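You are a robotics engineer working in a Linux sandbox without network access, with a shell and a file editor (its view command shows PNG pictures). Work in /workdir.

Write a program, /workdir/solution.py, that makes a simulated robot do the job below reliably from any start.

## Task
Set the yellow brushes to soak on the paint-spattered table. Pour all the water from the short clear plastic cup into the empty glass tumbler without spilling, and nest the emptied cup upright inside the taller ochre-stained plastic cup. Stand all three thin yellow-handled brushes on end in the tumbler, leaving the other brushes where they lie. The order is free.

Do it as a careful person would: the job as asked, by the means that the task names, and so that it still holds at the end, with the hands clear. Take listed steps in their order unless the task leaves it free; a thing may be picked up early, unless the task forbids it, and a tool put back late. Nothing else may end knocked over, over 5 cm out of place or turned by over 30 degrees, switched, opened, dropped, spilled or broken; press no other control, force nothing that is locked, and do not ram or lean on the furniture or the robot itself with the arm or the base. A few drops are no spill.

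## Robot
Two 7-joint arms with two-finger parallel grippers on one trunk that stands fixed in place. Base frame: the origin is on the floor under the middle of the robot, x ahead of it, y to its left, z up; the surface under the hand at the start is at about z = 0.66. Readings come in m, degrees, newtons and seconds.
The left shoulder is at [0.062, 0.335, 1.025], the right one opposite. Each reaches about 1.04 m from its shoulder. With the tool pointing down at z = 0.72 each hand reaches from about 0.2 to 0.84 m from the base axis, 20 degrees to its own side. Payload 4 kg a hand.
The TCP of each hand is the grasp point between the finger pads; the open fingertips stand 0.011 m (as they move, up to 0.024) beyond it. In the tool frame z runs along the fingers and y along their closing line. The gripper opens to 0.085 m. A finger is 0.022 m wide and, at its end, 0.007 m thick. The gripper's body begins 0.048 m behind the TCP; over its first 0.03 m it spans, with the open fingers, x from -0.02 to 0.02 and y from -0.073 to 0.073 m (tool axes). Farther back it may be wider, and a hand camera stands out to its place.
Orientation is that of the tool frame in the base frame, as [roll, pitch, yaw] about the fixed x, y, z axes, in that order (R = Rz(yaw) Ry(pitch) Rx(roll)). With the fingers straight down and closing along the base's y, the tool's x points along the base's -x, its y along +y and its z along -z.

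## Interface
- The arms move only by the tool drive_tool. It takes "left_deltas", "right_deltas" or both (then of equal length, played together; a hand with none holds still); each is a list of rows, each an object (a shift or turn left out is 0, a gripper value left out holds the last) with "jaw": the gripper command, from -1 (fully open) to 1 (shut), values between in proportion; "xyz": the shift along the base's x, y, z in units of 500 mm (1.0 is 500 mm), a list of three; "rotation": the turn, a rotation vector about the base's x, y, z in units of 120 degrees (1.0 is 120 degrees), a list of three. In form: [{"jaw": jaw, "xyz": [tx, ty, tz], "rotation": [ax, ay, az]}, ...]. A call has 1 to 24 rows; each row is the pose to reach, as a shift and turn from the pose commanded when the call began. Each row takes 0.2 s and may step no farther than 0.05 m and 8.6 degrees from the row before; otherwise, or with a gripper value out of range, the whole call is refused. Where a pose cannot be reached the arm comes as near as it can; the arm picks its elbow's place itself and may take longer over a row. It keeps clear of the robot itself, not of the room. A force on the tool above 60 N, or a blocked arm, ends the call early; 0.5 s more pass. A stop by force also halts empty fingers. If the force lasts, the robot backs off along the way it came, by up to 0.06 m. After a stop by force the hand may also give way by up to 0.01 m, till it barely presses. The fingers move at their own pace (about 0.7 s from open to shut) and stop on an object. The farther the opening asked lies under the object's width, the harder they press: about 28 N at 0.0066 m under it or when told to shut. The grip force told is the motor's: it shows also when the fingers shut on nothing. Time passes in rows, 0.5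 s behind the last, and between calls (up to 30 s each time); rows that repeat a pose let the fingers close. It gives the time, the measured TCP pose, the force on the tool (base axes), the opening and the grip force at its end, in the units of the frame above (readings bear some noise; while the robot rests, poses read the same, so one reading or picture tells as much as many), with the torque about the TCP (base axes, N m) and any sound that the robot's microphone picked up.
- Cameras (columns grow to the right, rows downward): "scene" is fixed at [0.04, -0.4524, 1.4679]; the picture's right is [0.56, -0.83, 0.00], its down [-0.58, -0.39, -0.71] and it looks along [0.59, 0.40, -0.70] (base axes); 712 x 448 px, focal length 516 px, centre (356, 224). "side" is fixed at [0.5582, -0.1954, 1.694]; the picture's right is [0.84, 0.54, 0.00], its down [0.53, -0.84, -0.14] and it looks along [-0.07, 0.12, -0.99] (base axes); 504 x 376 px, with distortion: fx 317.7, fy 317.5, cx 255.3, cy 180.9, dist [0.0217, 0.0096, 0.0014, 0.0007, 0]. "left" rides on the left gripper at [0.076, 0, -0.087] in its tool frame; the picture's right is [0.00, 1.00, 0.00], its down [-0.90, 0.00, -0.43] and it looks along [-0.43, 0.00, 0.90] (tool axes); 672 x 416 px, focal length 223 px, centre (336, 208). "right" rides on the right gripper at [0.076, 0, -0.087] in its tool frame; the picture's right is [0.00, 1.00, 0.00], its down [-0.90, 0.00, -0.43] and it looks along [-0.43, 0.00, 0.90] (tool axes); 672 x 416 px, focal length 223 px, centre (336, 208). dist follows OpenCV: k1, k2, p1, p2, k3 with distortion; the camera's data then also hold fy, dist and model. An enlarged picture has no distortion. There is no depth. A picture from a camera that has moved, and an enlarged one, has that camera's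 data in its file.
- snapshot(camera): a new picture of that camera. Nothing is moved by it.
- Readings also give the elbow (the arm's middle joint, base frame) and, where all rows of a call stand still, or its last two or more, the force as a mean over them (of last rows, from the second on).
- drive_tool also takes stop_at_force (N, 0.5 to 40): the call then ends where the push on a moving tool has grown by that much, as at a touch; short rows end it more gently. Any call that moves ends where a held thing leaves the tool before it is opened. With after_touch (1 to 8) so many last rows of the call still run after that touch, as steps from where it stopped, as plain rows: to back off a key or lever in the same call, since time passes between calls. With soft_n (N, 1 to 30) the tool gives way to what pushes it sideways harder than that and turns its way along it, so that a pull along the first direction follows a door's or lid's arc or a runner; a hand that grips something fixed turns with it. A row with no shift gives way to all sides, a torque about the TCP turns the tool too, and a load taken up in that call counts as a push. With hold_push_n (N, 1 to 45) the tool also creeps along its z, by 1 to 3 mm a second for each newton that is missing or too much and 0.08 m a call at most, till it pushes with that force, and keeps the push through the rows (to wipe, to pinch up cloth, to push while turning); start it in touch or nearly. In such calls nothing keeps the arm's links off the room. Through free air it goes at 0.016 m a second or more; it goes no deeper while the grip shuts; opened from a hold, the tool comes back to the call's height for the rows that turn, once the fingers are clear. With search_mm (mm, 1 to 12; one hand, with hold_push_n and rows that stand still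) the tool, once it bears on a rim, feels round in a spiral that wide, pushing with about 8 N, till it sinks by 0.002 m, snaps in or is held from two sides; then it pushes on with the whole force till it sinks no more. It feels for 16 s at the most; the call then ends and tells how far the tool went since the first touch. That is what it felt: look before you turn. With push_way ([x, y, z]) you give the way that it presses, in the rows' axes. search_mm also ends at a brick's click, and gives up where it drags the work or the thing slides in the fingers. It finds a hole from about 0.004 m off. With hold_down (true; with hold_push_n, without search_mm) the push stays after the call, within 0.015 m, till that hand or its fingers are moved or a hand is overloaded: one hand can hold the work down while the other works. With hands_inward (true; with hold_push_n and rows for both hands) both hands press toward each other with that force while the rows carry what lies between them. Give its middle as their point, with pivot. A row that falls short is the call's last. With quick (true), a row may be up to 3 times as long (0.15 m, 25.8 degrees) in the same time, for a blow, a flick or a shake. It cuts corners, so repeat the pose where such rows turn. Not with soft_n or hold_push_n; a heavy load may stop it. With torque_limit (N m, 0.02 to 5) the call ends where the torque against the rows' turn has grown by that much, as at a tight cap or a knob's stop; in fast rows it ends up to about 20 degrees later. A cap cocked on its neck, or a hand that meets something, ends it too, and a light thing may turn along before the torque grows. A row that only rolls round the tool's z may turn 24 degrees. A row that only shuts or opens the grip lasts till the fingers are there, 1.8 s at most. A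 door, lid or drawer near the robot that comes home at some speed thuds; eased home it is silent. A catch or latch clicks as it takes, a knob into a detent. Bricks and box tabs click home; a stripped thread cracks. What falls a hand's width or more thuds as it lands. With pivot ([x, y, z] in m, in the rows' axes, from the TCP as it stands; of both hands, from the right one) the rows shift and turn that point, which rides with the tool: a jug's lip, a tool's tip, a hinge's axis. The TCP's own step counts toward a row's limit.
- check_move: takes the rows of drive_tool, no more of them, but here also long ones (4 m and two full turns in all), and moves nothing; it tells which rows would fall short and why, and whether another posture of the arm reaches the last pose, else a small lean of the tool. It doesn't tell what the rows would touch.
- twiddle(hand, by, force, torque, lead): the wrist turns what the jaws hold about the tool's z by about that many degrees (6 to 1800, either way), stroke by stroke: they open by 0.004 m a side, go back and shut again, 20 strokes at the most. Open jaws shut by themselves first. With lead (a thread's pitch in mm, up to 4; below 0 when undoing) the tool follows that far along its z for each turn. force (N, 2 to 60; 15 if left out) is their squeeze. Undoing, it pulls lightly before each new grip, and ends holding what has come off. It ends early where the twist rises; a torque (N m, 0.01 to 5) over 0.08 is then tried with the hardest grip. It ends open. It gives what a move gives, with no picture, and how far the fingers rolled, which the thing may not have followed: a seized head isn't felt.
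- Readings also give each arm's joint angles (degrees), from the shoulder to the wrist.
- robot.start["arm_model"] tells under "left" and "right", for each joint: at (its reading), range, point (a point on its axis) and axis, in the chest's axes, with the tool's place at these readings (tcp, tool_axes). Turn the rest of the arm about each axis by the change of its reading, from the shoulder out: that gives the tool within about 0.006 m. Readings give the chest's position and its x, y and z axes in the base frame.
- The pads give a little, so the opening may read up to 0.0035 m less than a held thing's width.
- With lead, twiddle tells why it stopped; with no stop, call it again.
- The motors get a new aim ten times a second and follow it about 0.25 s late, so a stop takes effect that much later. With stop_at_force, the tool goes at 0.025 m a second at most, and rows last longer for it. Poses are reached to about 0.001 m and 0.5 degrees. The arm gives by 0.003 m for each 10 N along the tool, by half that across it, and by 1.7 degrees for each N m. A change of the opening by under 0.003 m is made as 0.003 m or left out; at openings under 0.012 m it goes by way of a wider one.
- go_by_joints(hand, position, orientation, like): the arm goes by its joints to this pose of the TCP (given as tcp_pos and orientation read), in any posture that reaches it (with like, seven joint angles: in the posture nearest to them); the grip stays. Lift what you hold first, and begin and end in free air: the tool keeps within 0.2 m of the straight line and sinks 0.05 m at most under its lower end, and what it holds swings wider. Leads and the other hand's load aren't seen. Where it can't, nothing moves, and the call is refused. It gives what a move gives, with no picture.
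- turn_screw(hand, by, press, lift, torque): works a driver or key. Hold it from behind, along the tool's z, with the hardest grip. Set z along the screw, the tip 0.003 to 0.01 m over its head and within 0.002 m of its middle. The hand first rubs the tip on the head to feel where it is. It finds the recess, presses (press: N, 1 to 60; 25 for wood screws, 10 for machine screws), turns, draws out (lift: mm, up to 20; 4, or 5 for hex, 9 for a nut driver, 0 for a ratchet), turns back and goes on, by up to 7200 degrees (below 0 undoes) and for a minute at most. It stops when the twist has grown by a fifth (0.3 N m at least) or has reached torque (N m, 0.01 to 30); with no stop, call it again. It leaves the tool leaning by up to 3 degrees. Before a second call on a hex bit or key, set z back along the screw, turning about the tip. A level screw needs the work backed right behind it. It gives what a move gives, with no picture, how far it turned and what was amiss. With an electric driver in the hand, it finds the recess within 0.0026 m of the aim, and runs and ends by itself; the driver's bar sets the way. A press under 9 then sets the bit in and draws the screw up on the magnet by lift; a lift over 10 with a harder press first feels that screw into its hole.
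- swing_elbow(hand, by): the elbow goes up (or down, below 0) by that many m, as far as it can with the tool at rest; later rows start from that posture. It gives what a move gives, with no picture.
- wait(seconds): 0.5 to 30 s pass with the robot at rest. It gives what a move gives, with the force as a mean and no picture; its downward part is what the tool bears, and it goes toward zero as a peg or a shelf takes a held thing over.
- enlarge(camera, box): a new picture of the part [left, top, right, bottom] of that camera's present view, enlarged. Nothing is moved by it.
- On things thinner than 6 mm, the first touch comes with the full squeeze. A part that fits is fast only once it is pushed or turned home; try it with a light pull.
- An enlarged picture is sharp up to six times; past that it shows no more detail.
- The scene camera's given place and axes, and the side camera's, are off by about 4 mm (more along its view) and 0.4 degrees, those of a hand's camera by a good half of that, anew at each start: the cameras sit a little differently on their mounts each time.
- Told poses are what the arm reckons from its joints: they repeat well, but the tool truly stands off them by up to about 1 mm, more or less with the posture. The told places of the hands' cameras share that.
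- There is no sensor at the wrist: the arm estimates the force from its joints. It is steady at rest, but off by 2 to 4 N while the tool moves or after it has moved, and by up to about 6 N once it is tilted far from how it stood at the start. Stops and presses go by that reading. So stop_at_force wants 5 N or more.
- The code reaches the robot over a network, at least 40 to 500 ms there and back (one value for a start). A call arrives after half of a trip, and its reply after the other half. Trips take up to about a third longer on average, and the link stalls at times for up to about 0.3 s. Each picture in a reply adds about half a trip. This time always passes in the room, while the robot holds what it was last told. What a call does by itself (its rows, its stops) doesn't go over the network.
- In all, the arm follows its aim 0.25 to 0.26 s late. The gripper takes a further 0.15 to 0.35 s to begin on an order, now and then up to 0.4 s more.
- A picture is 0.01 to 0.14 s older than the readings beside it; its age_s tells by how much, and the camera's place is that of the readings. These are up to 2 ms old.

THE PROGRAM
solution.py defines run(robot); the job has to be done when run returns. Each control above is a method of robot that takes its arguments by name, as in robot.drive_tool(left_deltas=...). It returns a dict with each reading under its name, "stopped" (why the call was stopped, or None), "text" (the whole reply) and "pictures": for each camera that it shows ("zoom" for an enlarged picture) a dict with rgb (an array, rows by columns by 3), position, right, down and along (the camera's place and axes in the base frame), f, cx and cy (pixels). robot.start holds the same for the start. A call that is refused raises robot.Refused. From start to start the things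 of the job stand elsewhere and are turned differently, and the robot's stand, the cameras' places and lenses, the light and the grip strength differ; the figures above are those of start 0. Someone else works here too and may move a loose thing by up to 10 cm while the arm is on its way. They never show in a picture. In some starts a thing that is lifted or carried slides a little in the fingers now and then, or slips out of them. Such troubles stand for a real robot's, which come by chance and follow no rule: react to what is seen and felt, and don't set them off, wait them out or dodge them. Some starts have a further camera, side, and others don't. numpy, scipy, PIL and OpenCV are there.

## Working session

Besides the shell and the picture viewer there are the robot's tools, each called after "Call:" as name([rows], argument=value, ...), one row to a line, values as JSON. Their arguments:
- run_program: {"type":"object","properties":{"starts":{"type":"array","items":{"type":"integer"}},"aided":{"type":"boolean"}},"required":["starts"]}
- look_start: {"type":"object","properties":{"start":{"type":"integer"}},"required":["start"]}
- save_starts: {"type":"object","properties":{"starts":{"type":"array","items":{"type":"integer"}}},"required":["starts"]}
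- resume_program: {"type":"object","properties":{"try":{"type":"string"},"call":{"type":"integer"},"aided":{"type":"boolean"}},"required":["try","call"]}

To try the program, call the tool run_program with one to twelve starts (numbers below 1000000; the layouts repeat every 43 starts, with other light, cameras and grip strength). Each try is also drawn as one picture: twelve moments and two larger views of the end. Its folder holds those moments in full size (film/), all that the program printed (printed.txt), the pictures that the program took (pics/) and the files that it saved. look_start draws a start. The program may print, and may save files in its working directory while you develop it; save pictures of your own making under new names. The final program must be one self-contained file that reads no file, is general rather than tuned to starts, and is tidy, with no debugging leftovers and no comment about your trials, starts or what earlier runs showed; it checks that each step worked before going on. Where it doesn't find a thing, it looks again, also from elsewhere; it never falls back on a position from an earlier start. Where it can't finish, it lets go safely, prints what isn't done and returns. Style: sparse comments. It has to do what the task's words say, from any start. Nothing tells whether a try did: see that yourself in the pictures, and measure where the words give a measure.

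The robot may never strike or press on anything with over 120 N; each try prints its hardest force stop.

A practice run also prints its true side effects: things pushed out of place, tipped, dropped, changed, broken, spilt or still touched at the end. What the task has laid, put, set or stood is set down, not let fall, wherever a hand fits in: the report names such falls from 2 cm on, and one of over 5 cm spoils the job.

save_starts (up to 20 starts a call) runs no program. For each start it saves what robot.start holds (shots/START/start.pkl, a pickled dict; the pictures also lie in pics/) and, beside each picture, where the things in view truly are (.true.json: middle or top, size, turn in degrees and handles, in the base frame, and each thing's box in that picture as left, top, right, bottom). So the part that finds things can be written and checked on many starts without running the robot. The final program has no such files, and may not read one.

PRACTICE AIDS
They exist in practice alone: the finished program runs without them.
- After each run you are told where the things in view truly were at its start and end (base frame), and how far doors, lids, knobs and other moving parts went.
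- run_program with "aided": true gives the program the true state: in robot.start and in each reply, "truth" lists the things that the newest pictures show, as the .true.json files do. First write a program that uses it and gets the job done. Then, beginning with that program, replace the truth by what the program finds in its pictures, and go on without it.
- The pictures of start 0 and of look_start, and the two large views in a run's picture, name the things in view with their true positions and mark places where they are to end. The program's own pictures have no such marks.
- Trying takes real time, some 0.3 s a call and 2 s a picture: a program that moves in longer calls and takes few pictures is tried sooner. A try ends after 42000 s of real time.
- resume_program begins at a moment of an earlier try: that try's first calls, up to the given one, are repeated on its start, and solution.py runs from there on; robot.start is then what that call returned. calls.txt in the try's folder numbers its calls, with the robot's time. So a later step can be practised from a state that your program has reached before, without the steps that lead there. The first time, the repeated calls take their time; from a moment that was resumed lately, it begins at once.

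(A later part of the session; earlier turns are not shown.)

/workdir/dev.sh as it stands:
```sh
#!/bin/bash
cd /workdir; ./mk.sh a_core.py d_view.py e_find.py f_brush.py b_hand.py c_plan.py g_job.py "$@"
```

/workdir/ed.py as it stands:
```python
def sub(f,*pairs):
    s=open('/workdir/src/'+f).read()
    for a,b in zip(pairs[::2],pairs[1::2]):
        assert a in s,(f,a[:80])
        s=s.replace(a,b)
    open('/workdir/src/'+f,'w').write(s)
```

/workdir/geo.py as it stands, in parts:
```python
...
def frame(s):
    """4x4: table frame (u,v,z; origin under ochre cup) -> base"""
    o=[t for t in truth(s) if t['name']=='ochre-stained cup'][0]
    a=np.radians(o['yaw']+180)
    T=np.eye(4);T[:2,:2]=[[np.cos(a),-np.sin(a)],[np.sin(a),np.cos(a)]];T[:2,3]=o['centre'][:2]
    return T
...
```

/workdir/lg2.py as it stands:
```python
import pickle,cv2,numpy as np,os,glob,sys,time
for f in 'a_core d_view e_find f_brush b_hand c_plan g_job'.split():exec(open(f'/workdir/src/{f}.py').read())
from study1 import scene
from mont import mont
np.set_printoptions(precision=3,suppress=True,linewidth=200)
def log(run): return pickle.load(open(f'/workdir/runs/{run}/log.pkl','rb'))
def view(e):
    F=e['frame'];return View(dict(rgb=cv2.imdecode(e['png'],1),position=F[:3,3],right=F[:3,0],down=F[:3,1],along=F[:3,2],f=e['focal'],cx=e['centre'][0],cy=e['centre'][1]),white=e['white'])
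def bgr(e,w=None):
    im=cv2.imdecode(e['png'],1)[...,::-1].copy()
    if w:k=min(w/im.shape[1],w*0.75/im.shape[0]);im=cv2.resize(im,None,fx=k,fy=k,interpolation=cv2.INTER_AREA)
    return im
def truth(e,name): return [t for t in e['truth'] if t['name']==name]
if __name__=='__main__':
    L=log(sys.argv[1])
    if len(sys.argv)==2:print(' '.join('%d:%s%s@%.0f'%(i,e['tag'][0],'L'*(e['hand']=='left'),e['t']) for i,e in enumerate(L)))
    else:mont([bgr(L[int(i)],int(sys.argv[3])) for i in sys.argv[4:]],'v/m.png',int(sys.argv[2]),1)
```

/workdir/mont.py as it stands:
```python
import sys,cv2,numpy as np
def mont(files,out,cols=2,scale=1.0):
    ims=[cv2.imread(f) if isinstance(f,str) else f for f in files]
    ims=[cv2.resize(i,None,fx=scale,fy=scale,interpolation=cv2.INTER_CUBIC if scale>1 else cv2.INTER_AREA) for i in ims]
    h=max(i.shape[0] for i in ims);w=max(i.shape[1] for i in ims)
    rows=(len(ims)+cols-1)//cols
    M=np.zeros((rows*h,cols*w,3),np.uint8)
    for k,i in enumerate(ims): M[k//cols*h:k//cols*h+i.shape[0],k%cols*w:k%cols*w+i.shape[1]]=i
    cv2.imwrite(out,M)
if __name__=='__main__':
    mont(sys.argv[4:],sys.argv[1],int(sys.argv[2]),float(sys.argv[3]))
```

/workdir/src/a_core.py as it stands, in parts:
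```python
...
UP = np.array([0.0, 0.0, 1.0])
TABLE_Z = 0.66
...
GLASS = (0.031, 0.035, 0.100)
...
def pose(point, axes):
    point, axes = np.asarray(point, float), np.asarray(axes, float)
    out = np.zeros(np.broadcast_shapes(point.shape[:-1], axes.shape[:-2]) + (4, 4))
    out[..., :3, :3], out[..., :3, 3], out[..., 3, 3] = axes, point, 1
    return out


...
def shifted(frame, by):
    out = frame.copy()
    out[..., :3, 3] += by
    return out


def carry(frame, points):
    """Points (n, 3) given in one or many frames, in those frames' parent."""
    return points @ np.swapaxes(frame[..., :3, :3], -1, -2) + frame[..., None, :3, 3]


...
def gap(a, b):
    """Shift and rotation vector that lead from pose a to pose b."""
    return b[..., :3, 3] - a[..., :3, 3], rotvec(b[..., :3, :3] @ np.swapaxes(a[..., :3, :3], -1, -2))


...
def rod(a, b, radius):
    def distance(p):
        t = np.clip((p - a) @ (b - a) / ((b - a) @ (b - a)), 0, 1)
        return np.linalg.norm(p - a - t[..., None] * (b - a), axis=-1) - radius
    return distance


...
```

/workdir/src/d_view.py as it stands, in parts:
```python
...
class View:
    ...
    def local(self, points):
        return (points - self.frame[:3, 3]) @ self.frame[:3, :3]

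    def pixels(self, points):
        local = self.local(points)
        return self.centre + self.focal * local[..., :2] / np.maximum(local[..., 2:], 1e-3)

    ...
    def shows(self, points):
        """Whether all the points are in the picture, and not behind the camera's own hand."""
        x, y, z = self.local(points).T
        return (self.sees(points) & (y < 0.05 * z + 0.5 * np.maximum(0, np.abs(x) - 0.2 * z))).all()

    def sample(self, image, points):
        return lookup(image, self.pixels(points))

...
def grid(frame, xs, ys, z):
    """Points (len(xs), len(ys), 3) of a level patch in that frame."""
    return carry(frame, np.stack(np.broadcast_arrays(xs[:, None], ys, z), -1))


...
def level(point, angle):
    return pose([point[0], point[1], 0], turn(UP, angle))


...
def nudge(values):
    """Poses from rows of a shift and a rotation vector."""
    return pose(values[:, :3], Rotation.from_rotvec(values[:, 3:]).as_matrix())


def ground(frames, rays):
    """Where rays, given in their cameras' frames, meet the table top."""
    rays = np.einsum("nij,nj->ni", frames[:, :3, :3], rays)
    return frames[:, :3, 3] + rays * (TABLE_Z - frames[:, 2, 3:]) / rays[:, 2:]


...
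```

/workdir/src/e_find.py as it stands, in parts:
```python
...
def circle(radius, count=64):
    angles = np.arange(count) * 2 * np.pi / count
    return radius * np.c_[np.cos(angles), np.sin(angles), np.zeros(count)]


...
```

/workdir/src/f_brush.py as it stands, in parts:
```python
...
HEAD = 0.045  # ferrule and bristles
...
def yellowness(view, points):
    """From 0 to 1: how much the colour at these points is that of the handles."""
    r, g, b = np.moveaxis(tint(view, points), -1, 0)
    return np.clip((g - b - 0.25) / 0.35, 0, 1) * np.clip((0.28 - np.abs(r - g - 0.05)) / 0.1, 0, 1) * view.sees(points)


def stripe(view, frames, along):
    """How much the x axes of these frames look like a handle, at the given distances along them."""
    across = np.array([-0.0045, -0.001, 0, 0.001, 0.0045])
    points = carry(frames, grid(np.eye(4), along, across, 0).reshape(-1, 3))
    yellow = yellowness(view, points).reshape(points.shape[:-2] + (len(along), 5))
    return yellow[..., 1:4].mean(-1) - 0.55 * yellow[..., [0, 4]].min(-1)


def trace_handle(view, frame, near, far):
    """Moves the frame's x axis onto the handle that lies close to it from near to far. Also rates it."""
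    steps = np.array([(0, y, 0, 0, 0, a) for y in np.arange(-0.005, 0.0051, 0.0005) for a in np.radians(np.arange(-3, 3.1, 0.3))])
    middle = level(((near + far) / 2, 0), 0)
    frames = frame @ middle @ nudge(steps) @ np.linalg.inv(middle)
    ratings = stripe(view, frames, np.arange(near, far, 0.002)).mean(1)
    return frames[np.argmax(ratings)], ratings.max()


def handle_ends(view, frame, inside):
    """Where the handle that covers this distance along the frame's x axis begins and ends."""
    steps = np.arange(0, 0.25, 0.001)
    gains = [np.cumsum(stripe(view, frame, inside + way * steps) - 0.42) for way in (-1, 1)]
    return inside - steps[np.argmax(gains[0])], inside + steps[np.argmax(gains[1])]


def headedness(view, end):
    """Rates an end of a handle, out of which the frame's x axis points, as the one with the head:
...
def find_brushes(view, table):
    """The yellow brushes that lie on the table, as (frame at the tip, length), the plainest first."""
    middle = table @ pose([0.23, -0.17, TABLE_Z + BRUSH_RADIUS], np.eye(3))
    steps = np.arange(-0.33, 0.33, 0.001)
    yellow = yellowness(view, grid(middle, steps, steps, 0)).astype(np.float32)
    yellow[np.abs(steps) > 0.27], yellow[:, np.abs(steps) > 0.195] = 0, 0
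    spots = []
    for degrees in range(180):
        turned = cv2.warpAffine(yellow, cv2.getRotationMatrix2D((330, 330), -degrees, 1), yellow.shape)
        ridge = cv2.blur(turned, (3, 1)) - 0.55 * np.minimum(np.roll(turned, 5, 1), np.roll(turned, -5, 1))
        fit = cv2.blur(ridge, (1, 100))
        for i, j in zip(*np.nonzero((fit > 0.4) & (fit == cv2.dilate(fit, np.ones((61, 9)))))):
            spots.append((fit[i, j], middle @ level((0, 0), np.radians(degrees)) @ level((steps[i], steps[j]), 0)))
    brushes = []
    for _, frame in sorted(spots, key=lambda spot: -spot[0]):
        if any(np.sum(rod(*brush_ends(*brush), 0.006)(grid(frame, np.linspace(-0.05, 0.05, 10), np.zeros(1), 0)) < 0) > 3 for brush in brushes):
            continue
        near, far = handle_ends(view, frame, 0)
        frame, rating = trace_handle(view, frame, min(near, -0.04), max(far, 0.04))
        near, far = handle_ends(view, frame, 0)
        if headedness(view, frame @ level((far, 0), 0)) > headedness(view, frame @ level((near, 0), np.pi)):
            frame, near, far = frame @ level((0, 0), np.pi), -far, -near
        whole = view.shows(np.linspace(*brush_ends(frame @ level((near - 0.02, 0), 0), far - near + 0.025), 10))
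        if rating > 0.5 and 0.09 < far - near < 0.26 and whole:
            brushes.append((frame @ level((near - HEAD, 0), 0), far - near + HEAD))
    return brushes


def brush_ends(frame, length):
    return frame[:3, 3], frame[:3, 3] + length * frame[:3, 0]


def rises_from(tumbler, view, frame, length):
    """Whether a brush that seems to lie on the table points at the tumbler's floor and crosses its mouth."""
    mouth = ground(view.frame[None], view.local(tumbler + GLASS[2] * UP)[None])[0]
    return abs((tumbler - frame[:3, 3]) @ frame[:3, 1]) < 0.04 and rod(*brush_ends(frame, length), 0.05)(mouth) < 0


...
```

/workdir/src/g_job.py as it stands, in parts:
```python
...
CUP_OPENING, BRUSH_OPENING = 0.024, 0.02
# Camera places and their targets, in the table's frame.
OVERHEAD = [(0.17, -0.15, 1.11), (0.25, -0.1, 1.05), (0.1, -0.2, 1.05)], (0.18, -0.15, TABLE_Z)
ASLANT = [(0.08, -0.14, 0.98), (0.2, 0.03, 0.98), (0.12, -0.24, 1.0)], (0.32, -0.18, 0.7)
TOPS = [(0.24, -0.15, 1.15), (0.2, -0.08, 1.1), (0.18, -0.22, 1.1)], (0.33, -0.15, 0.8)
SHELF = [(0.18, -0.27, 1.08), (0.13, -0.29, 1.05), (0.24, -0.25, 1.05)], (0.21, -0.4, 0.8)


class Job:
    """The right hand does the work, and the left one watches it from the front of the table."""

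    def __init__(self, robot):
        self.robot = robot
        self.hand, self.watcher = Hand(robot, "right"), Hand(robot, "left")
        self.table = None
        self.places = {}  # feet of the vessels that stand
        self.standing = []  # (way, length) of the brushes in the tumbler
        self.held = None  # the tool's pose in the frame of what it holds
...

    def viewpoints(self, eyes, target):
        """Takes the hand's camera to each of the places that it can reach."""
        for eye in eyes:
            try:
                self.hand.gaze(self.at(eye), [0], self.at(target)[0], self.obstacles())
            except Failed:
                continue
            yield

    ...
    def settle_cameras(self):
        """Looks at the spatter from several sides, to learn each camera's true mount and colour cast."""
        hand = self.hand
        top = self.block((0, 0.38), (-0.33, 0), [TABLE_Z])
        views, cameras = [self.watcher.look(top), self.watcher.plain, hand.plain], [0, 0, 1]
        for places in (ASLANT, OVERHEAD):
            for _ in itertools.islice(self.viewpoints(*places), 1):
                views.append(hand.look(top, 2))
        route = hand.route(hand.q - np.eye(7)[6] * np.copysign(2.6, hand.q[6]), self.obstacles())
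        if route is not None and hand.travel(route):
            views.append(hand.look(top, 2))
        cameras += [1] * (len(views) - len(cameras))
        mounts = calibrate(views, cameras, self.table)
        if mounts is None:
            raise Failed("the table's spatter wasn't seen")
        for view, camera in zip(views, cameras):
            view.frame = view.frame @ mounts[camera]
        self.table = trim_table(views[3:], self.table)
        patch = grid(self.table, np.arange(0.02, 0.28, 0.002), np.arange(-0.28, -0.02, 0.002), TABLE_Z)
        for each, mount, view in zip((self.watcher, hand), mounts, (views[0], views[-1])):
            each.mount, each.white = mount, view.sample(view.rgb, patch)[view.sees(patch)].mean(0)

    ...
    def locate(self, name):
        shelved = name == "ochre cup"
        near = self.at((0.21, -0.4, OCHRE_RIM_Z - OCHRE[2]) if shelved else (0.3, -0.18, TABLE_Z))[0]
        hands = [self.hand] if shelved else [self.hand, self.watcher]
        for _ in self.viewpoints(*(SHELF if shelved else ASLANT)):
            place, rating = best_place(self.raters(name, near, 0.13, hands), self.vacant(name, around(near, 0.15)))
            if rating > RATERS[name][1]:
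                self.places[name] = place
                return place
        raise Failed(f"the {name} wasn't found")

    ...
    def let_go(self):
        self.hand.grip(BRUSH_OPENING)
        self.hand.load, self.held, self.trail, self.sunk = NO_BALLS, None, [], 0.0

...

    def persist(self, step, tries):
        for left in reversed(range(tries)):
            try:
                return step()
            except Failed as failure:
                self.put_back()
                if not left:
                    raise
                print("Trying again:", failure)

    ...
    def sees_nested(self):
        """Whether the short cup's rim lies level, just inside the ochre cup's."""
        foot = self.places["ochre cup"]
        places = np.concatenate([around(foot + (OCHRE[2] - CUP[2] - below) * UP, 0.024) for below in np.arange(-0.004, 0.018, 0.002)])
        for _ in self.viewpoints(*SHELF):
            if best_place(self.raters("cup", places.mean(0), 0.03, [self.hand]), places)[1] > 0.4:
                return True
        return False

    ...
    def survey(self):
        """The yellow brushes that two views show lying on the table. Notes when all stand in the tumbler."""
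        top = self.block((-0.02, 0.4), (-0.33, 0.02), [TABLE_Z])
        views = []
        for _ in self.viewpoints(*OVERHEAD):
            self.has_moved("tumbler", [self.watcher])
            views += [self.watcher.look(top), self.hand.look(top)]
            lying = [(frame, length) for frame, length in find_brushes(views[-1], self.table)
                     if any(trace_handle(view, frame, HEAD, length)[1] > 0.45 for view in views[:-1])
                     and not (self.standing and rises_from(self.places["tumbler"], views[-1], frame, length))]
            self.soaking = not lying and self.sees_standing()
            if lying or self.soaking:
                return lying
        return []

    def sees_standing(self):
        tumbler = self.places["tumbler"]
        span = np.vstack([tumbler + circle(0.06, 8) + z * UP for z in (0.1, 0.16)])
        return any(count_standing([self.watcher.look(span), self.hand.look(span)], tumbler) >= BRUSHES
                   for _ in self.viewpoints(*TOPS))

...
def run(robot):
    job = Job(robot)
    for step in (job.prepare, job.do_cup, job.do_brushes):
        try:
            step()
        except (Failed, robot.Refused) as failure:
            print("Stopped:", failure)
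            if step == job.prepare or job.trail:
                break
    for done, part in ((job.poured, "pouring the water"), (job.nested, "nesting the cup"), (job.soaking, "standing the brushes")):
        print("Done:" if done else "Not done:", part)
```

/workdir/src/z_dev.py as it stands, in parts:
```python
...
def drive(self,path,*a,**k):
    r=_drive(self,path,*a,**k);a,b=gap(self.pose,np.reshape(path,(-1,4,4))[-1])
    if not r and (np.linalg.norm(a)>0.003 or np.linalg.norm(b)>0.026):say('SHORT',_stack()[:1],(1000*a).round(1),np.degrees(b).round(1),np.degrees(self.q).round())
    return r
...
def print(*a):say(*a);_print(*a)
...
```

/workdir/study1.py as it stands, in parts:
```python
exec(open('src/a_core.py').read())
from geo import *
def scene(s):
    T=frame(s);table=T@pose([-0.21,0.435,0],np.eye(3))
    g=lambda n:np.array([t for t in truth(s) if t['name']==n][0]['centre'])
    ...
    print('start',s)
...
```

```bash
cd /workdir && cat > t29.py <<'E'
from lg2 import *
ims=[]
for d in sys.argv[1:]:
    L=log(d)
    for i,e in enumerate(L):
        if e['tag'][0]=='survey' and i and L[i-1]['tag'][0]=='survey' and e['white'] is not None:
            v=view(e);T=truth(e,'fine brush')
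            for F,l in find_brushes(v,e['table']):
                c=F[:3,3]+l/2*F[:3,0];err=min([np.linalg.norm(c-t['centre']) for t in T]+[9])
                tb=e['places']['tumbler'];r=rises_from(tb,v,F,l)
                if err>0.012 and not r:
                    mouth = ground(v.frame[None], v.local(tb + GLASS[2] * UP)[None])[0]
                    print(d,i,err,l,abs((tb - F[:3, 3]) @ F[:3, 1]),rod(*brush_ends(F,l), 0.0)(mouth))
                    for ee in (e,L[i-1]):
                        im=bgr(ee);p=view(ee).pixels(np.array(brush_ends(F,l))).astype(int);cv2.circle(im,tuple(map(int,p[0])),12,(0,0,255),2);cv2.circle(im,tuple(map(int,p[1])),12,(255,0,0),2)
                        k=700/im.shape[1];ims.append(cv2.resize(im,None,fx=k,fy=k,interpolation=cv2.INTER_AREA))
mont(ims,'v/m.png',2,1)
E
python3 t29.py 016_start3 020_start32
```

```text
016_start3 37 0.027713078645608066 0.20700000000000002 0.12704686330917944 0.12505546412134855
020_start32 87 0.18495461465340102 0.136 0.016696339861243952 0.07537038700858158
```

View /workdir/v/m.png

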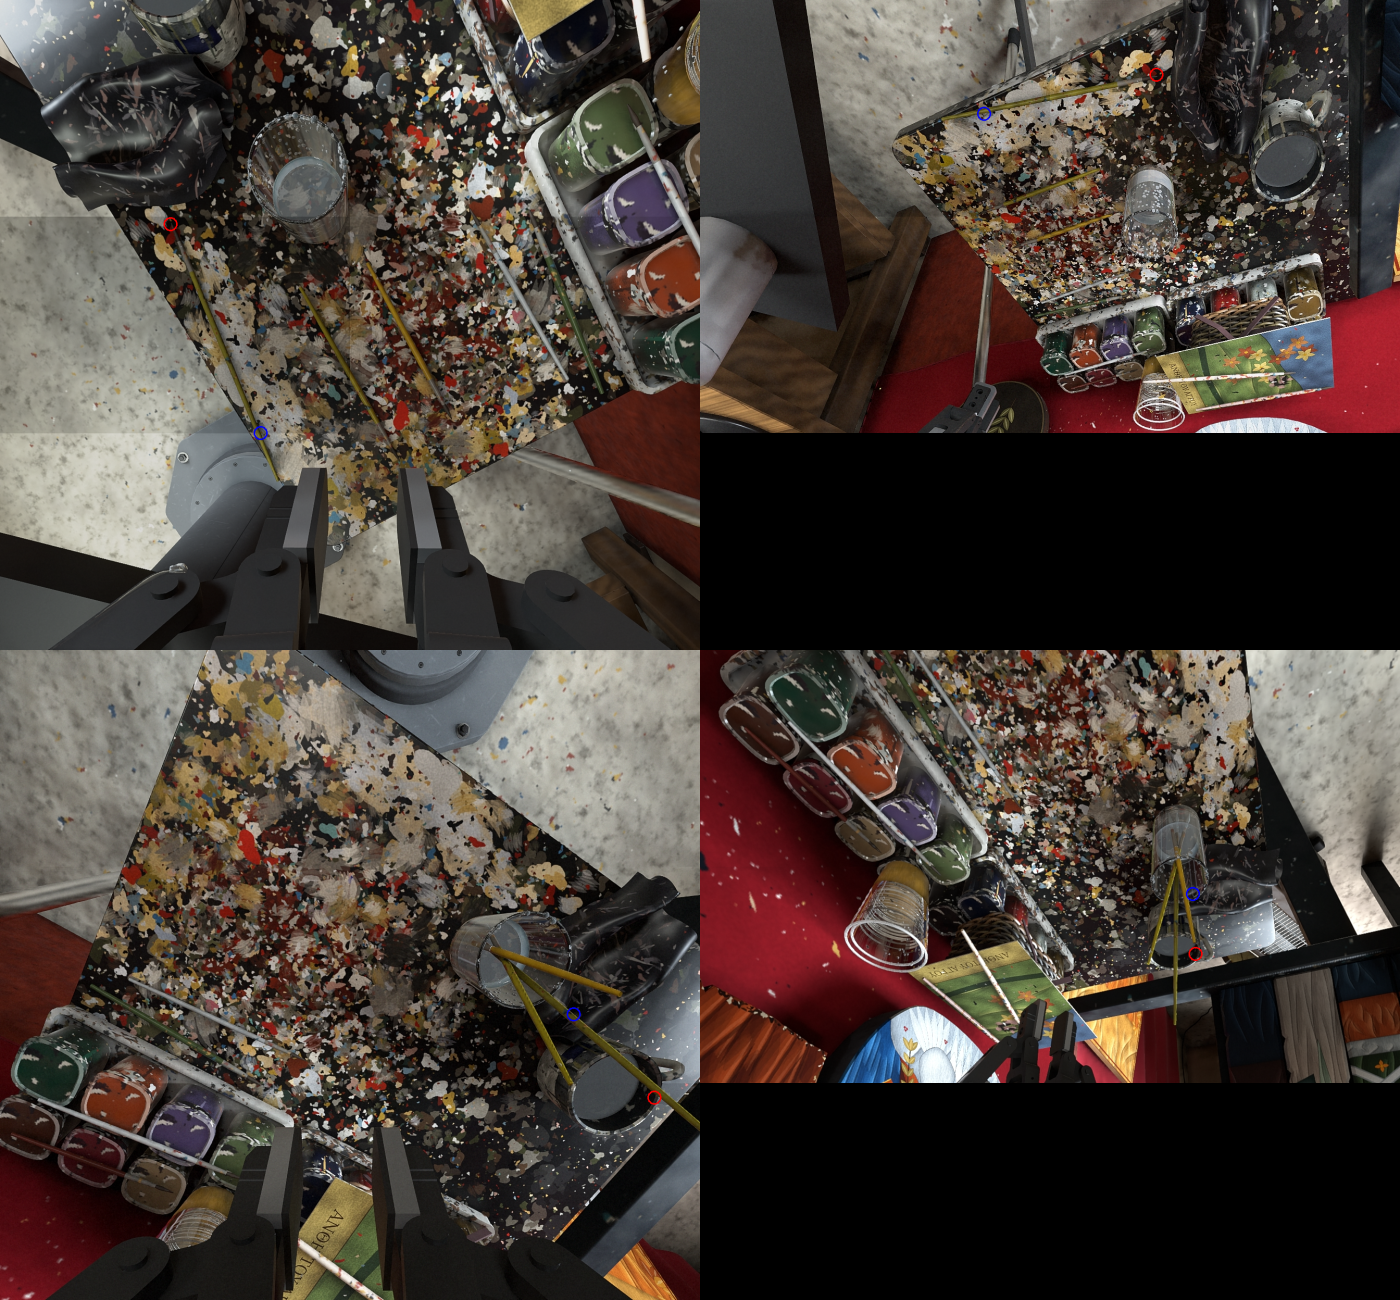

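```bash
cd /workdir && python3 - <<'E'
from ed import sub
sub('f_brush.py','''    """Whether a brush that seems to lie on the table points at the tumbler's floor and crosses its mouth."""
    mouth = ground(view.frame[None], view.local(tumbler + GLASS[2] * UP)[None])[0]
    return abs((tumbler - frame[:3, 3]) @ frame[:3, 1]) < 0.04 and rod(*brush_ends(frame, length), 0.05)(mouth) < 0
''','''    """Whether a brush that seems to lie on the table points at the tumbler's floor, from its mouth or from behind it."""
    mouth = ground(view.frame[None], view.local(tumbler + GLASS[2] * UP)[None])[0]
    tip, butt = brush_ends(frame, length)
    behind = rod(tip, butt, 0.05)(mouth) < 0 or ((tip + butt) / 2 - mouth) @ (mouth - tumbler) > 0
    return behind and abs((tumbler - tip) @ frame[:3, 1]) < 0.04
''')
from lg2 import *
L=log('016_start3');e=L[37];v=view(e)
F,l=[b for b in find_brushes(v,e['table']) if abs(b[1]-0.207)<0.002][0]
P=grid(F,np.arange(-0.01,0.28,0.00025),np.arange(-0.012,0.012,0.00025),0)
a=v.sample(v.rgb,P).transpose(1,0,2)[...,::-1];y=np.dstack([yellowness(v,P).T*255]*3)
cv2.imwrite('v/m.png',np.vstack([np.clip(a*1.6,0,255),y]).astype(np.uint8))
print(truth(e,'fine brush'))
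E
python3 t28.py | grep '|'
```

```text
[{'name': 'fine brush', 'centre': [0.392, -0.018, 0.663], 'size': [0.26, 0.006, 0.006], 'yaw': 35.0, 'tilt': 0, 'foot_top_z': [0.659, 0.666]}, {'name': 'fine brush', 'centre': [0.407, -0.138, 0.663], 'size': [0.193, 0.006, 0.006], 'yaw': -135.0, 'tilt': 0, 'foot_top_z': [0.659, 0.666]}, {'name': 'fine brush', 'centre': [0.453, -0.184, 0.663], 'size': [0.168, 0.006, 0.006], 'yaw': -135.0, 'tilt': 0, 'foot_top_z': [0.659, 0.666]}, {'name': 'fine brush', 'centre': [0.709, -0.181, 0.849], 'size': [0.224, 0.006, 0.006], 'yaw': 32.0, 'tilt': 0, 'foot_top_z': [0.845, 0.852]}, {'name': 'fine brush', 'centre': [0.591, -0.347, 0.742], 'size': [0.186, 0.006, 0.006], 'yaw': 50.0, 'tilt': 0, 'foot_top_z': [0.739, 0.745]}]
015_start21 T2 T2 T2 | T2 T2 F1r | T2 | | | F1r F1r |
015_start8 T2 T2 T2 | T2 T2 T2 | T2 T2 | F1r T2 F1r | F1r |
016_start21 T2 T2 T2 | T2 T2 F1r | F1r T2 F1r | F1r F1r |
016_start3 T2 T2 | T2 T2 F2 | T2 T2 F1r F1r | F1r T2 F1r | F1r F1r F1r |
017_start5 T2 T2 T2 | T2 T2 F1r | T2 | |
020_start0 T2 T2 T2 | T2 T2 | T2 F1r F1r | |
020_start12 T2 T2 T2 | T2 T2 F1r | T2 T2 F1r | T2 F1r | F1r |
020_start28 T2 T2 T2 | T2 T2 F2r | T2 T2 F2r | T2 F1r | F1r |
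020_start32 T2 T2 T2 | T2 T2 F1r | F2r T2 F1r | F2r F1r F1r | F1r F2r F2r | F1r F2r F2r F2r | F1r F2r F2r F2r | F1r F2r F2r |
```

View /workdir/v/m.png

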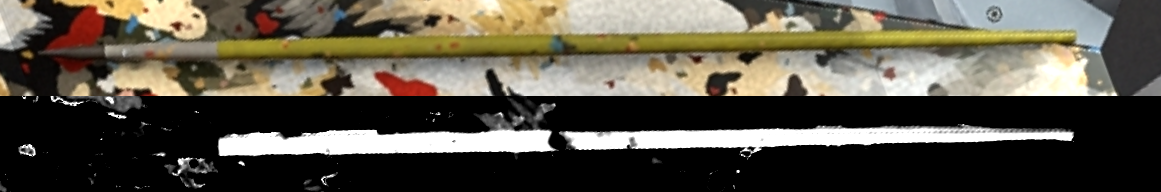

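```bash
cd /workdir && cat > t30.py <<'E'
from lg2 import *
E=[]
for d in sorted(glob.glob('runs/01[1-9]*')+glob.glob('runs/02*')):
    if not os.path.exists(d+'/log.pkl'):continue
    L=log(d[5:])
    for i,e in enumerate(L):
        if e['tag'][0]=='survey' and i and L[i-1]['tag'][0]=='survey' and e['white'] is not None:
            v=view(e);T=[t for t in truth(e,'fine brush') if t['centre'][2]<0.668 and t['tilt']<3]
            B=find_brushes(v,e['table'])
            for t in T:
                c=np.array(t['centre']);best=min(B,key=lambda b:np.linalg.norm(b[0][:3,3]+b[1]/2*b[0][:3,0]-c),default=None)
                if best is None or abs((c-best[0][:3,3])@best[0][:3,1])>0.01:print('missed',d,i,t['size'][0]);continue
                F,l=best;ang=(np.degrees(np.arctan2(F[1,0],F[0,0]))-t['yaw']+180)%360-180
                E.append((1000*(l-t['size'][0]),1000*(c-F[:3,3])@F[:3,1],(ang+90)%180-90,abs(ang)>90))
                if abs(E[-1][0])>5:print(d,i,np.round(E[-1],1))
E=np.array(E);print(len(E),E.mean(0),E.std(0),np.abs(E).max(0))
E
python3 t30.py
python3 - <<'E'
import sys;sys.path.insert(0,'/workdir')
from ed import sub
sub('f_brush.py','''    frames = frame @ middle @ nudge(steps) @ np.linalg.inv(middle)
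    ratings = stripe(view, frames, np.arange(near, far, 0.002)).mean(1)
    return frames[np.argmax(ratings)], ratings.max()
''','''    ratings = stripe(view, frame @ middle @ nudge(steps), np.arange(near, far, 0.002) - middle[0, 3]).mean(1)
    best = np.average(steps, 0, np.exp((ratings - ratings.max()) / 0.03))
    return frame @ middle @ nudge(best[None])[0] @ np.linalg.inv(middle), ratings.max()
''','''        frame, rating = trace_handle(view, frame, min(near, -0.04), max(far, 0.04))
        near, far = handle_ends(view, frame, 0)
''','''        for _ in range(2):
            frame, rating = trace_handle(view, frame, min(near, -0.04), max(far, 0.04))
            near, far = handle_ends(view, frame, 0)
''')
E
python3 t30.py
```

```text
runs/015_start21 57 [46.  -9.2 29.3  0. ]
missed runs/015_start8 33 0.183
missed runs/015_start8 38 0.183
missed runs/016_start3 33 0.26
missed runs/016_start3 33 0.183
runs/016_start3 37 [-53.   -1.    1.3   1. ]
missed runs/020_start12 33 0.183
missed runs/020_start28 44 0.183
missed runs/020_start28 50 0.183
missed runs/020_start28 50 0.185
missed runs/020_start28 55 0.183
missed runs/020_start28 55 0.185
missed runs/020_start28 61 0.183
missed runs/020_start28 67 0.183
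64 [-1.203 -0.39   0.73   0.984] [8.809 1.336 3.63  0.124] [53.     9.156 29.3    1.   ]
missed runs/015_start21 57 0.183
missed runs/015_start8 33 0.183
missed runs/015_start8 38 0.183
missed runs/016_start3 33 0.26
missed runs/016_start3 33 0.183
runs/016_start3 37 [-36.    0.6  -0.3   1. ]
missed runs/020_start12 33 0.183
missed runs/020_start28 44 0.183
missed runs/020_start28 50 0.183
missed runs/020_start28 50 0.185
missed runs/020_start28 55 0.183
missed runs/020_start28 55 0.185
missed runs/020_start28 61 0.183
missed runs/020_start28 67 0.183
63 [-1.683 -0.471  0.119  1.   ] [4.454 0.76  0.263 0.   ] [36.     2.183  0.683  1.   ]
```

```bash
cd /workdir && python3 - <<'E'
from lg2 import *
L=log('016_start3');e=L[37];v=view(e)
B=find_brushes(v,e['table']);print([b[1] for b in B])
F,l=max(B,key=lambda b:b[1])
P=grid(F,np.arange(-0.01,0.28,0.00025),np.arange(-0.012,0.012,0.00025),0)
a=v.sample(v.rgb,P).transpose(1,0,2)[...,::-1];y=np.dstack([yellowness(v,P).T*255]*3)
a=np.vstack([np.clip(a*1.6,0,255),y]).astype(np.uint8);a[[48,144],::4]=(0,0,255)
print(stripe(v,F,np.arange(0.04,0.27,0.005)).round(1))
for k in (-0.01,0.01): print(trace_handle(v,F,0.045,0.255)[1],np.linalg.inv(F)@trace_handle(v,F,0.045,0.255)[0])
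mont([a,bgr(L[33],1160)],'v/m.png',1,1)
E
```

```text
[np.float64(0.191), np.float64(0.16699999999999998), np.float64(0.22399999999999998)]
[0.  1.  1.  1.  1.  1.  1.  1.  1.  1.  1.  1.  1.  1.  1.  1.  1.  1.  0.2 1.  0.9 1.  1.  0.9 1.  0.8 0.8 0.7 0.8 0.7 0.7 0.8 0.8 0.7 0.6 0.5 0.6 0.4 0.3 0.4 0.2 0.1 0.  0.  0.  0. ]
0.94887084 [[ 1.    -0.015  0.     0.   ]
 [ 0.015  1.     0.    -0.001]
 [ 0.     0.     1.     0.   ]
 [ 0.     0.     0.     1.   ]]
0.94887084 [[ 1.    -0.015  0.     0.   ]
 [ 0.015  1.     0.    -0.001]
 [ 0.     0.     1.     0.   ]
 [ 0.     0.     0.     1.   ]]
```

View /workdir/v/m.png

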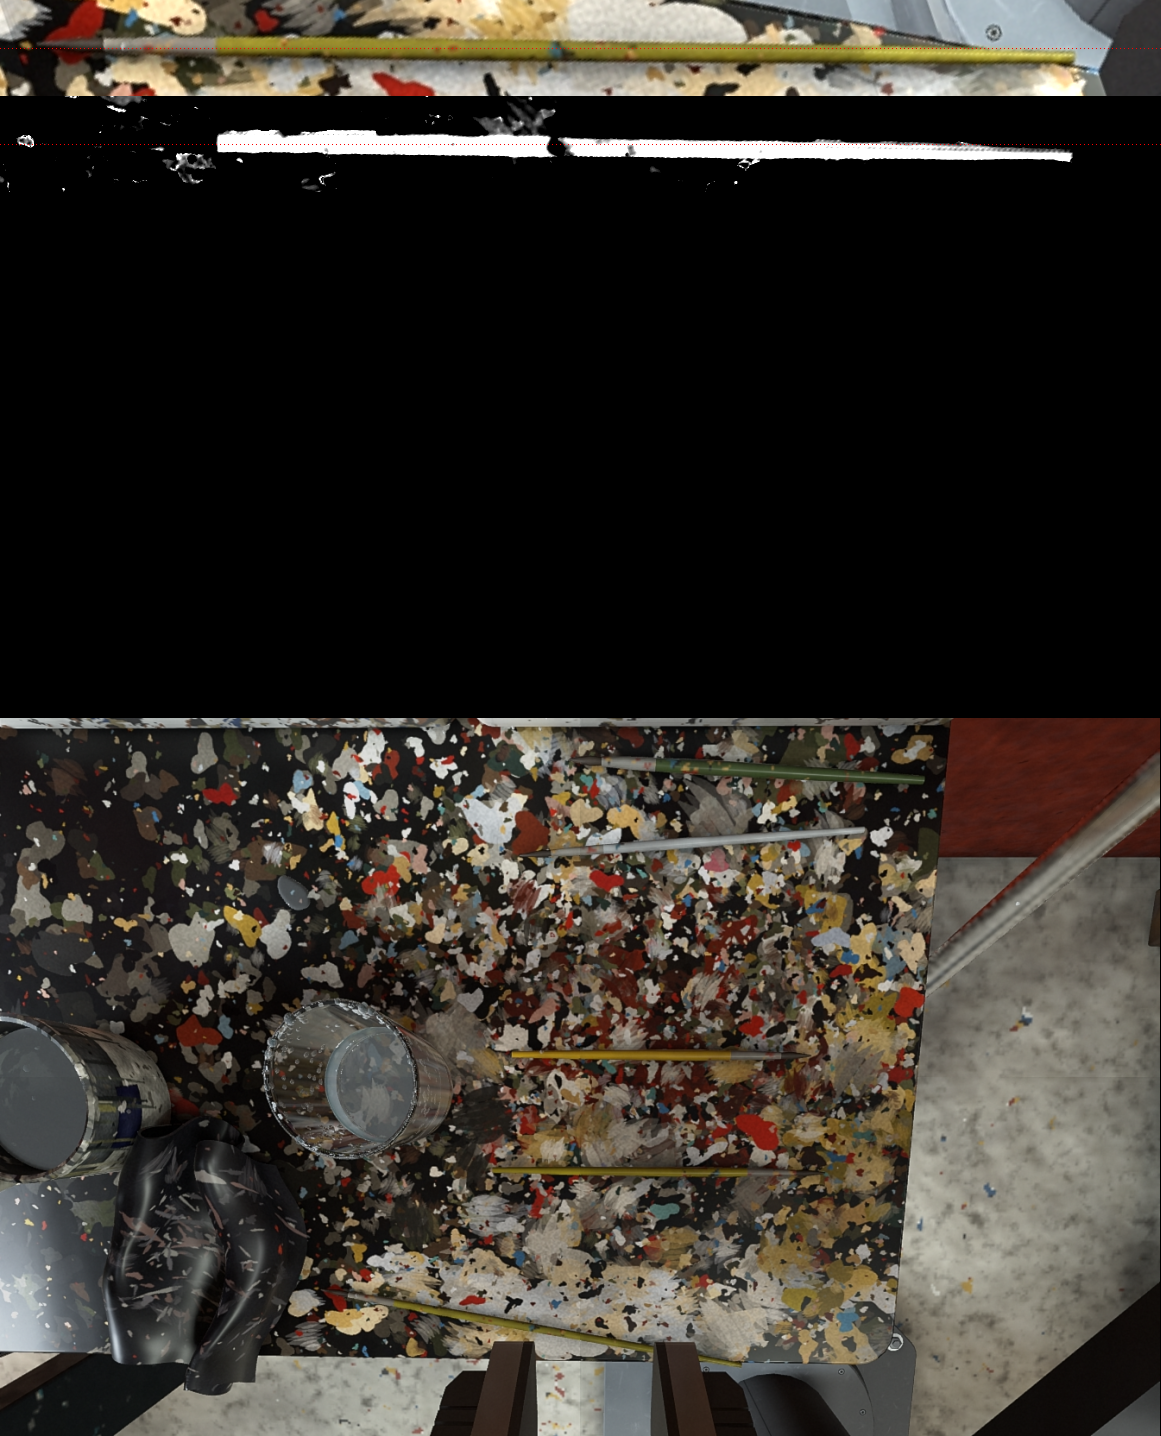

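```bash
cd /workdir && python3 - <<'E'
from ed import sub
sub('f_brush.py','''        for _ in range(2):
            frame, rating = trace_handle(view, frame, min(near, -0.04), max(far, 0.04))
            near, far = handle_ends(view, frame, 0)
''','''        for beyond in (0.04, 0.04, 0):
            frame, rating = trace_handle(view, frame, min(near - beyond, -0.04), max(far + beyond, 0.04))
            near, far = handle_ends(view, frame, 0)
''')
E
python3 t30.py | grep -v '0.18[35]'; python3 t28.py | grep '|'
```

```text
Still running in the background as job /tmp/bash_jobs.1000/1fa42ffba2fa (pid 6012).
```

```bash
cat /tmp/bash_jobs.1000/1fa42ffba2fa/stdout /tmp/bash_jobs.1000/1fa42ffba2fa/stderr; ps aux --sort=-%cpu | head -5; free -m
```

```text
USER       PID %CPU %MEM    VSZ   RSS TTY      STAT START   TIME COMMAND
root         1  0.3  0.3  65940 13840 ?        S<Ll 11:01   1:01 /process_api --firecracker-init --addr 0.0.0.0:2024 --max-ws-buffer-size 32768 --block-local-connections --log-vsock-port 5002 --control-vsock-port 5001 --listen-vsock-port 2024 --tcp-readiness-only --auth-required
root      1731  0.3  0.0      0     0 ?        I    11:32   0:51 [kdamond.0]
               total        used        free      shared  buff/cache   available
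Mem:            3984         542        3185          13         483        3441
Swap:              0           0           0
```

```bash
cd /workdir && kill -- -$(cat /tmp/bash_jobs.1000/1fa42ffba2fa/pid); python3 - <<'E'
from lg2 import *
import cProfile,pstats
L=log('016_start3');e=L[37];v=view(e)
cProfile.run('B=find_brushes(v,e["table"])','/tmp/p');print([b[1] for b in B])
pstats.Stats('/tmp/p').sort_stats('cumtime').print_stats(12)
E
```

```text
[np.float64(0.191), np.float64(0.16699999999999998), np.float64(0.21900000000000003)]
Mon Dec 28 16:07:26 2026    /tmp/p

         224942 function calls (224428 primitive calls) in 5.279 seconds

   Ordered by: cumulative time
   List reduced from 185 to 12 due to restriction <12>

   ncalls  tottime  percall  cumtime  percall filename:lineno(function)
        1    0.000    0.000    5.279    5.279 {built-in method builtins.exec}
        1    0.001    0.001    5.279    5.279 <string>:1(<module>)
        1    0.111    0.111    5.278    5.278 <string>:55(find_brushes)
      506    0.024    0.000    3.805    0.008 <string>:18(stripe)
      138    0.068    0.000    3.794    0.027 <string>:26(trace_handle)
      599    0.114    0.000    3.285    0.005 <string>:12(yellowness)
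     1336    1.323    0.001    1.924    0.001 <string>:18(pixels)
      645    0.187    0.000    1.619    0.003 <string>:22(sees)
      691    0.228    0.000    1.521    0.002 <string>:8(tint)
      691    0.002    0.000    1.293    0.002 <string>:31(sample)
     1382    0.601    0.000    0.601    0.000 <string>:15(local)
     4463    0.577    0.000    0.577    0.000 {method 'reduce' of 'numpy.ufunc' objects}
```

```bash
cd /workdir && python3 - <<'E'
from ed import sub
sub('f_brush.py','''        near, far = handle_ends(view, frame, 0)
        for beyond in (0.04, 0.04, 0):
            frame, rating = trace_handle(view, frame, min(near - beyond, -0.04), max(far + beyond, 0.04))
            near, far = handle_ends(view, frame, 0)
        if headedness(view, frame @ level((far, 0), 0)) > headedness(view, frame @ level((near, 0), np.pi)):
            frame, near, far = frame @ level((0, 0), np.pi), -far, -near
        whole = view.shows(np.linspace(*brush_ends(frame @ level((near - 0.02, 0), 0), far - near + 0.025), 10))
        if rating > 0.5 and 0.09 < far - near < 0.26 and whole:
            brushes.append((frame @ level((near - HEAD, 0), 0), far - near + HEAD))
    return brushes
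''','''        near, far = -0.05, 0.05
        for _ in range(2):
            frame, rating = trace_handle(view, frame, min(near, -0.04), max(far, 0.04))
            near, far = handle_ends(view, frame, 0)
            if rating < 0.5:
                break
        if rating > 0.5 and 0.09 < far - near < 0.26:
            if headedness(view, frame @ level((far, 0), 0)) > headedness(view, frame @ level((near, 0), np.pi)):
                frame, near, far = frame @ level((0, 0), np.pi), -far, -near
            brushes.append((frame @ level((near - HEAD, 0), 0), far - near + HEAD))
    return [(frame, length) for frame, length in brushes
            if view.shows(carry(frame, np.linspace([HEAD - 0.02, 0, 0], [length + 0.005, 0, 0], 10)))]
''')
E
time python3 - <<'E'
from lg2 import *
L=log('016_start3');e=L[37];v=view(e)
B=find_brushes(v,e["table"]);print([b[1] for b in B])
E
time (OMP_NUM_THREADS=1 python3 t30.py | grep -v '0.18[35]' & OMP_NUM_THREADS=1 python3 t28.py | grep '|'; wait)
```

```text
[np.float64(0.191), np.float64(0.16699999999999998)]
missed runs/016_start3 33 0.26
missed runs/016_start3 37 0.26
62 [-1.177 -0.489  0.125  1.   ] [0.992 0.757 0.259 0.   ] [4.    2.186 0.675 1.   ]
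015_start21 T2 T2 T2 | T2 T2 | T2 | | | F1r F1r |
015_start8 T2 T2 T2 | T2 T2 T2 | T2 T2 | F1r T2 F1r | |
016_start21 T2 T2 T2 | T2 T2 | F1r T2 | |
016_start3 T2 T2 | T2 T2 | T2 T2 | F1r T2 | F1r F1r |
017_start5 T2 T2 T2 | T2 T2 | T2 | |
020_start0 T2 T2 T2 | T2 T2 | T2 F1r | |
020_start12 T2 T2 T2 | T2 T2 F1r | T2 T2 | T2 F1r | F1r |
020_start28 T2 T2 T2 | T2 T2 | T2 T2 | T2 | F1r |
020_start32 T2 T2 T2 | T2 T2 F1r | F2r T2 F1r | F2r | F1r F2r F2r | F1r F2r F2r | F1r F2r F2r | F1r F2r F2r |
real	0m1.896s
user	0m2.197s
sys	0m0.189s

real	3m22.103s
user	6m33.036s
sys	0m1.288s
```

```bash
cd /workdir && python3 - <<'E'
from ed import sub
sub('g_job.py','''# Camera places and their targets, in the table's frame.
OVERHEAD = [(0.17, -0.15, 1.11), (0.25, -0.1, 1.05), (0.1, -0.2, 1.05)], (0.18, -0.15, TABLE_Z)
ASLANT = [(0.08, -0.14, 0.98), (0.2, 0.03, 0.98), (0.12, -0.24, 1.0)], (0.32, -0.18, 0.7)
TOPS = [(0.24, -0.15, 1.15), (0.2, -0.08, 1.1), (0.18, -0.22, 1.1)], (0.33, -0.15, 0.8)
SHELF = [(0.18, -0.27, 1.08), (0.13, -0.29, 1.05), (0.24, -0.25, 1.05)], (0.21, -0.4, 0.8)
''','''# Camera places, each with its target, in the table's frame.
OVERHEAD = [((0.17, -0.15, 1.11), (0.18, -0.15, TABLE_Z)), ((0.22, -0.08, 1.09), (0.2, -0.04, TABLE_Z)),
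            ((0.1, -0.15, 1.09), (0.06, -0.15, TABLE_Z)), ((0.17, -0.2, 1.07), (0.2, -0.27, TABLE_Z))]
ASLANT = [(eye, (0.32, -0.18, 0.7)) for eye in ((0.08, -0.14, 0.98), (0.2, 0.03, 0.98), (0.12, -0.24, 1.0))]
TOPS = [(eye, (0.33, -0.15, 0.8)) for eye in ((0.24, -0.15, 1.15), (0.2, -0.08, 1.1), (0.18, -0.22, 1.1))]
SHELF = [(eye, (0.21, -0.4, 0.8)) for eye in ((0.18, -0.27, 1.08), (0.13, -0.29, 1.05), (0.24, -0.25, 1.05))]
''','''    """The right hand does the work, and the left one watches it from the front of the table."""''','''    """One hand does the work, and the other one watches the table."""''',
'''    def viewpoints(self, eyes, target):''','''    def viewpoints(self, places):''',
'''        for eye in eyes:
            try:''','''        for eye, target in places:
            try:''',
'self.viewpoints(*places)','self.viewpoints(places)','self.viewpoints(*(SHELF if shelved else ASLANT))','self.viewpoints(SHELF if shelved else ASLANT)',
'self.viewpoints(*SHELF)','self.viewpoints(SHELF)','self.viewpoints(*OVERHEAD)','self.viewpoints(OVERHEAD)','self.viewpoints(*TOPS)','self.viewpoints(TOPS)',
'''    def persist(self, step, tries):''','''    def give_up(self):
        """Where the way back is barred: lowers the held thing where it was taken, till it touches, and lets go."""
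        hand = self.hand
        shift = gap(hand.pose, self.trail[0])[0]
        hand.drive([shifted(hand.pose, shift * [1, 1, 0]), shifted(hand.pose, shift)], step=0.005, stop_at_force=6)
        self.let_go()
        hand.drive(shifted(hand.pose, -0.06 * hand.pose[:3, 2]), step=0.015)

    def persist(self, step, tries):''',
'''            if step == job.prepare or job.trail:
                break
''','''            if job.trail:
                job.give_up()
            if step == job.prepare:
                break
''')
E
grep -n "viewpoints\|OVERHEAD\|ASLANT\|SHELF\|TOPS" sim.py | head; ./dev.sh z_dev.py; python3 -c "import solution"; cat sim.py | head -60
```

```text
16:        s.views=[sum(1 for _ in s.viewpoints(*v)) for v in(ASLANT,OVERHEAD,TOPS)] if VIEWS else 0
20:        for _ in s.viewpoints(*(SHELF if 'ochre' in name else ASLANT)):
25:        s.robot.width=0.005;return any(True for _ in s.viewpoints(*SHELF))
27:        for _ in s.viewpoints(*OVERHEAD):
28:            if not s.lying:s.soaking=any(True for _ in s.viewpoints(*TOPS))
# the job's planning alone, on true scenes
from lg2 import *
import geo,mock
def bframe(t):
    d=heading(np.radians(t['yaw']));return pose(np.array(t['centre'])+d*t['size'][0]/2,turn(UP,np.radians(t['yaw'])+np.pi))
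NOTE=[]
class R(mock.Mock):
    def drive_tool(s,**k):
        r=super().drive_tool(**k)
        for h in('left','right'):
            if r[h+'_grip_width']==0:s.st[h+'_grip_width']=s.width
        return s.rep()
class J(Job):
    def find_table(s):s.table=s.T
    def settle_cameras(s):
        s.views=[sum(1 for _ in s.viewpoints(*v)) for v in(ASLANT,OVERHEAD,TOPS)] if VIEWS else 0
    def raters(s,*a):return [lambda f:np.ones(len(f))]
    def has_moved(s,*a):return False
    def locate(s,name):
        for _ in s.viewpoints(*(SHELF if 'ochre' in name else ASLANT)):
            s.places[name]=s.true[name];return s.true[name]
        raise Failed('no view of '+name)
    def check_cup(s):s.hand.load=moved(np.linalg.inv(s.held),vessel_balls(CUP))
    def sees_nested(s):
        s.robot.width=0.005;return any(True for _ in s.viewpoints(*SHELF))
    def survey(s):
        for _ in s.viewpoints(*OVERHEAD):
            if not s.lying:s.soaking=any(True for _ in s.viewpoints(*TOPS))
            return s.lying
    def confirm_brush(s,frame,*a):return frame
    def stand_brush(s,length):
        Job.stand_brush(s,length);s.lying=[b for b in s.lying if b[1]!=length]
_print=print
import builtins,lg2
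lg2.print=lambda *a:NOTE.append(' '.join(map(str,a)))
_b=Hand.begin
def begin(self,paths,obs):
    who=sys._getframe(1).f_code.co_name
    if who=='gaze':return _b(self,paths,obs)
    try:k=_b(self,paths,obs)
    except Failed:NOTE.append('FAIL %s n%d'%(who,len(paths)));raise
    NOTE.append('%s%d'%(who[0]+who[-1],len(paths)));return k
Hand.begin=begin
_r=Hand.route
def route(self,goal,obs):
    r=_r(self,goal,obs)
    if r is None:NOTE.append('x')
    return r
Hand.route=route
VIEWS=int(os.environ.get('VIEWS',0))
def trial(n,what,rng):
    m=R(n,globals());m.width=0.0085;j=J(m);j.T,G,W,O=scene(n);j.true={'cup':W,'tumbler':G,'ochre cup':O}
    j.lying=[(bframe(t),t['size'][0]) for t in geo.truth(n) if t['name']=='fine brush' and t['centre'][2]<0.68 and t['size'][0] in(0.26,0.193,0.168)]
    I=np.linalg.inv(j.T);info=''
    if what in j.true:
        while 1:
            p=j.true[what]+rng.uniform(0.03,0.1)*heading(rng.uniform(0,7));l=(I@np.r_[p,1])[:3]
            obs=furniture(j.T)[1:]+[vessel(j.true[k],SIZES[k]) for k in j.true if k!=what]+[rod(*brush_ends(*b),0.003) for b in j.lying]
            if l[1]<-0.04 and swept(pose(p,np.eye(3)),vessel_balls(SIZES[what]),obs)>0.005:break
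        j.true[what]=p;info=str(l[:2])
```

```bash
cd /workdir && sed -i 's/viewpoints(\*v)/viewpoints(v)/; s/viewpoints(\*(SHELF if .ochre. in name else ASLANT))/viewpoints(SHELF if "ochre" in name else ASLANT)/; s/viewpoints(\*\([A-Z]*\))/viewpoints(\1)/g' sim.py && sed -n 60,90p sim.py; VIEWS=1 OMP_NUM_THREADS=1 timeout 550 python3 sim.py none '[0,3,21,28]'
```

```text
        j.true[what]=p;info=str(l[:2])
    if what=='brush':
        k=rng.integers(3);F,L=j.lying[k]
        while 1:
            H=shifted(F@level((L/2,0),rng.uniform(-0.5,0.5))@level((-L/2,0),0),rng.uniform(0.03,0.1)*heading(rng.uniform(0,7)));l=(I@H@[L/2,0,0,1])[:3]
            obs=furniture(j.T)[1:]+[vessel(j.true[c],SIZES[c]) for c in j.true]+[rod(*brush_ends(*b),0.003) for b in j.lying if b[1]!=L]
            if l[1]<-0.02 and l[0]>0.02 and swept(H,rod_balls([0,0,0],[L,0,0],0.003,30),obs)>0.005:break
        j.lying[k]=(H,L);info=str(L)+str(l[:2])
    NOTE.clear();t=time.process_time()
    for step in(j.prepare,j.do_cup,j.do_brushes):
        try:step()
        except Failed as f:NOTE.append('STOPPED '+str(f))
    _print(n,what,info,'OK' if j.poured and j.nested and j.soaking else 'BAD',len(j.standing),' '.join(NOTE)[:200],'%.0fs'%(time.process_time()-t),j.views or '',flush=True)
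if __name__=='__main__':
    for n in eval(sys.argv[2]):trial(n,sys.argv[1],np.random.default_rng(n+int(os.environ.get('SEED',0))))
0 none  OK 3 pp117 nt16 ph81 sh176 ph52 sh80 ph20 sh62 35s [3, 4, 3]
3 none  OK 3 pp147 nt16 ph80 sh171 ph44 sh82 ph17 sh56 32s [3, 4, 3]
21 none  OK 3 pp103 nt15 ph71 sh141 ph52 x sh81 ph24 x x sh56 50s [2, 4, 3]
28 none  OK 3 pp392 nt16 ph57 sh113 ph32 sh79 ph13 sh55 32s [2, 4, 3]
```

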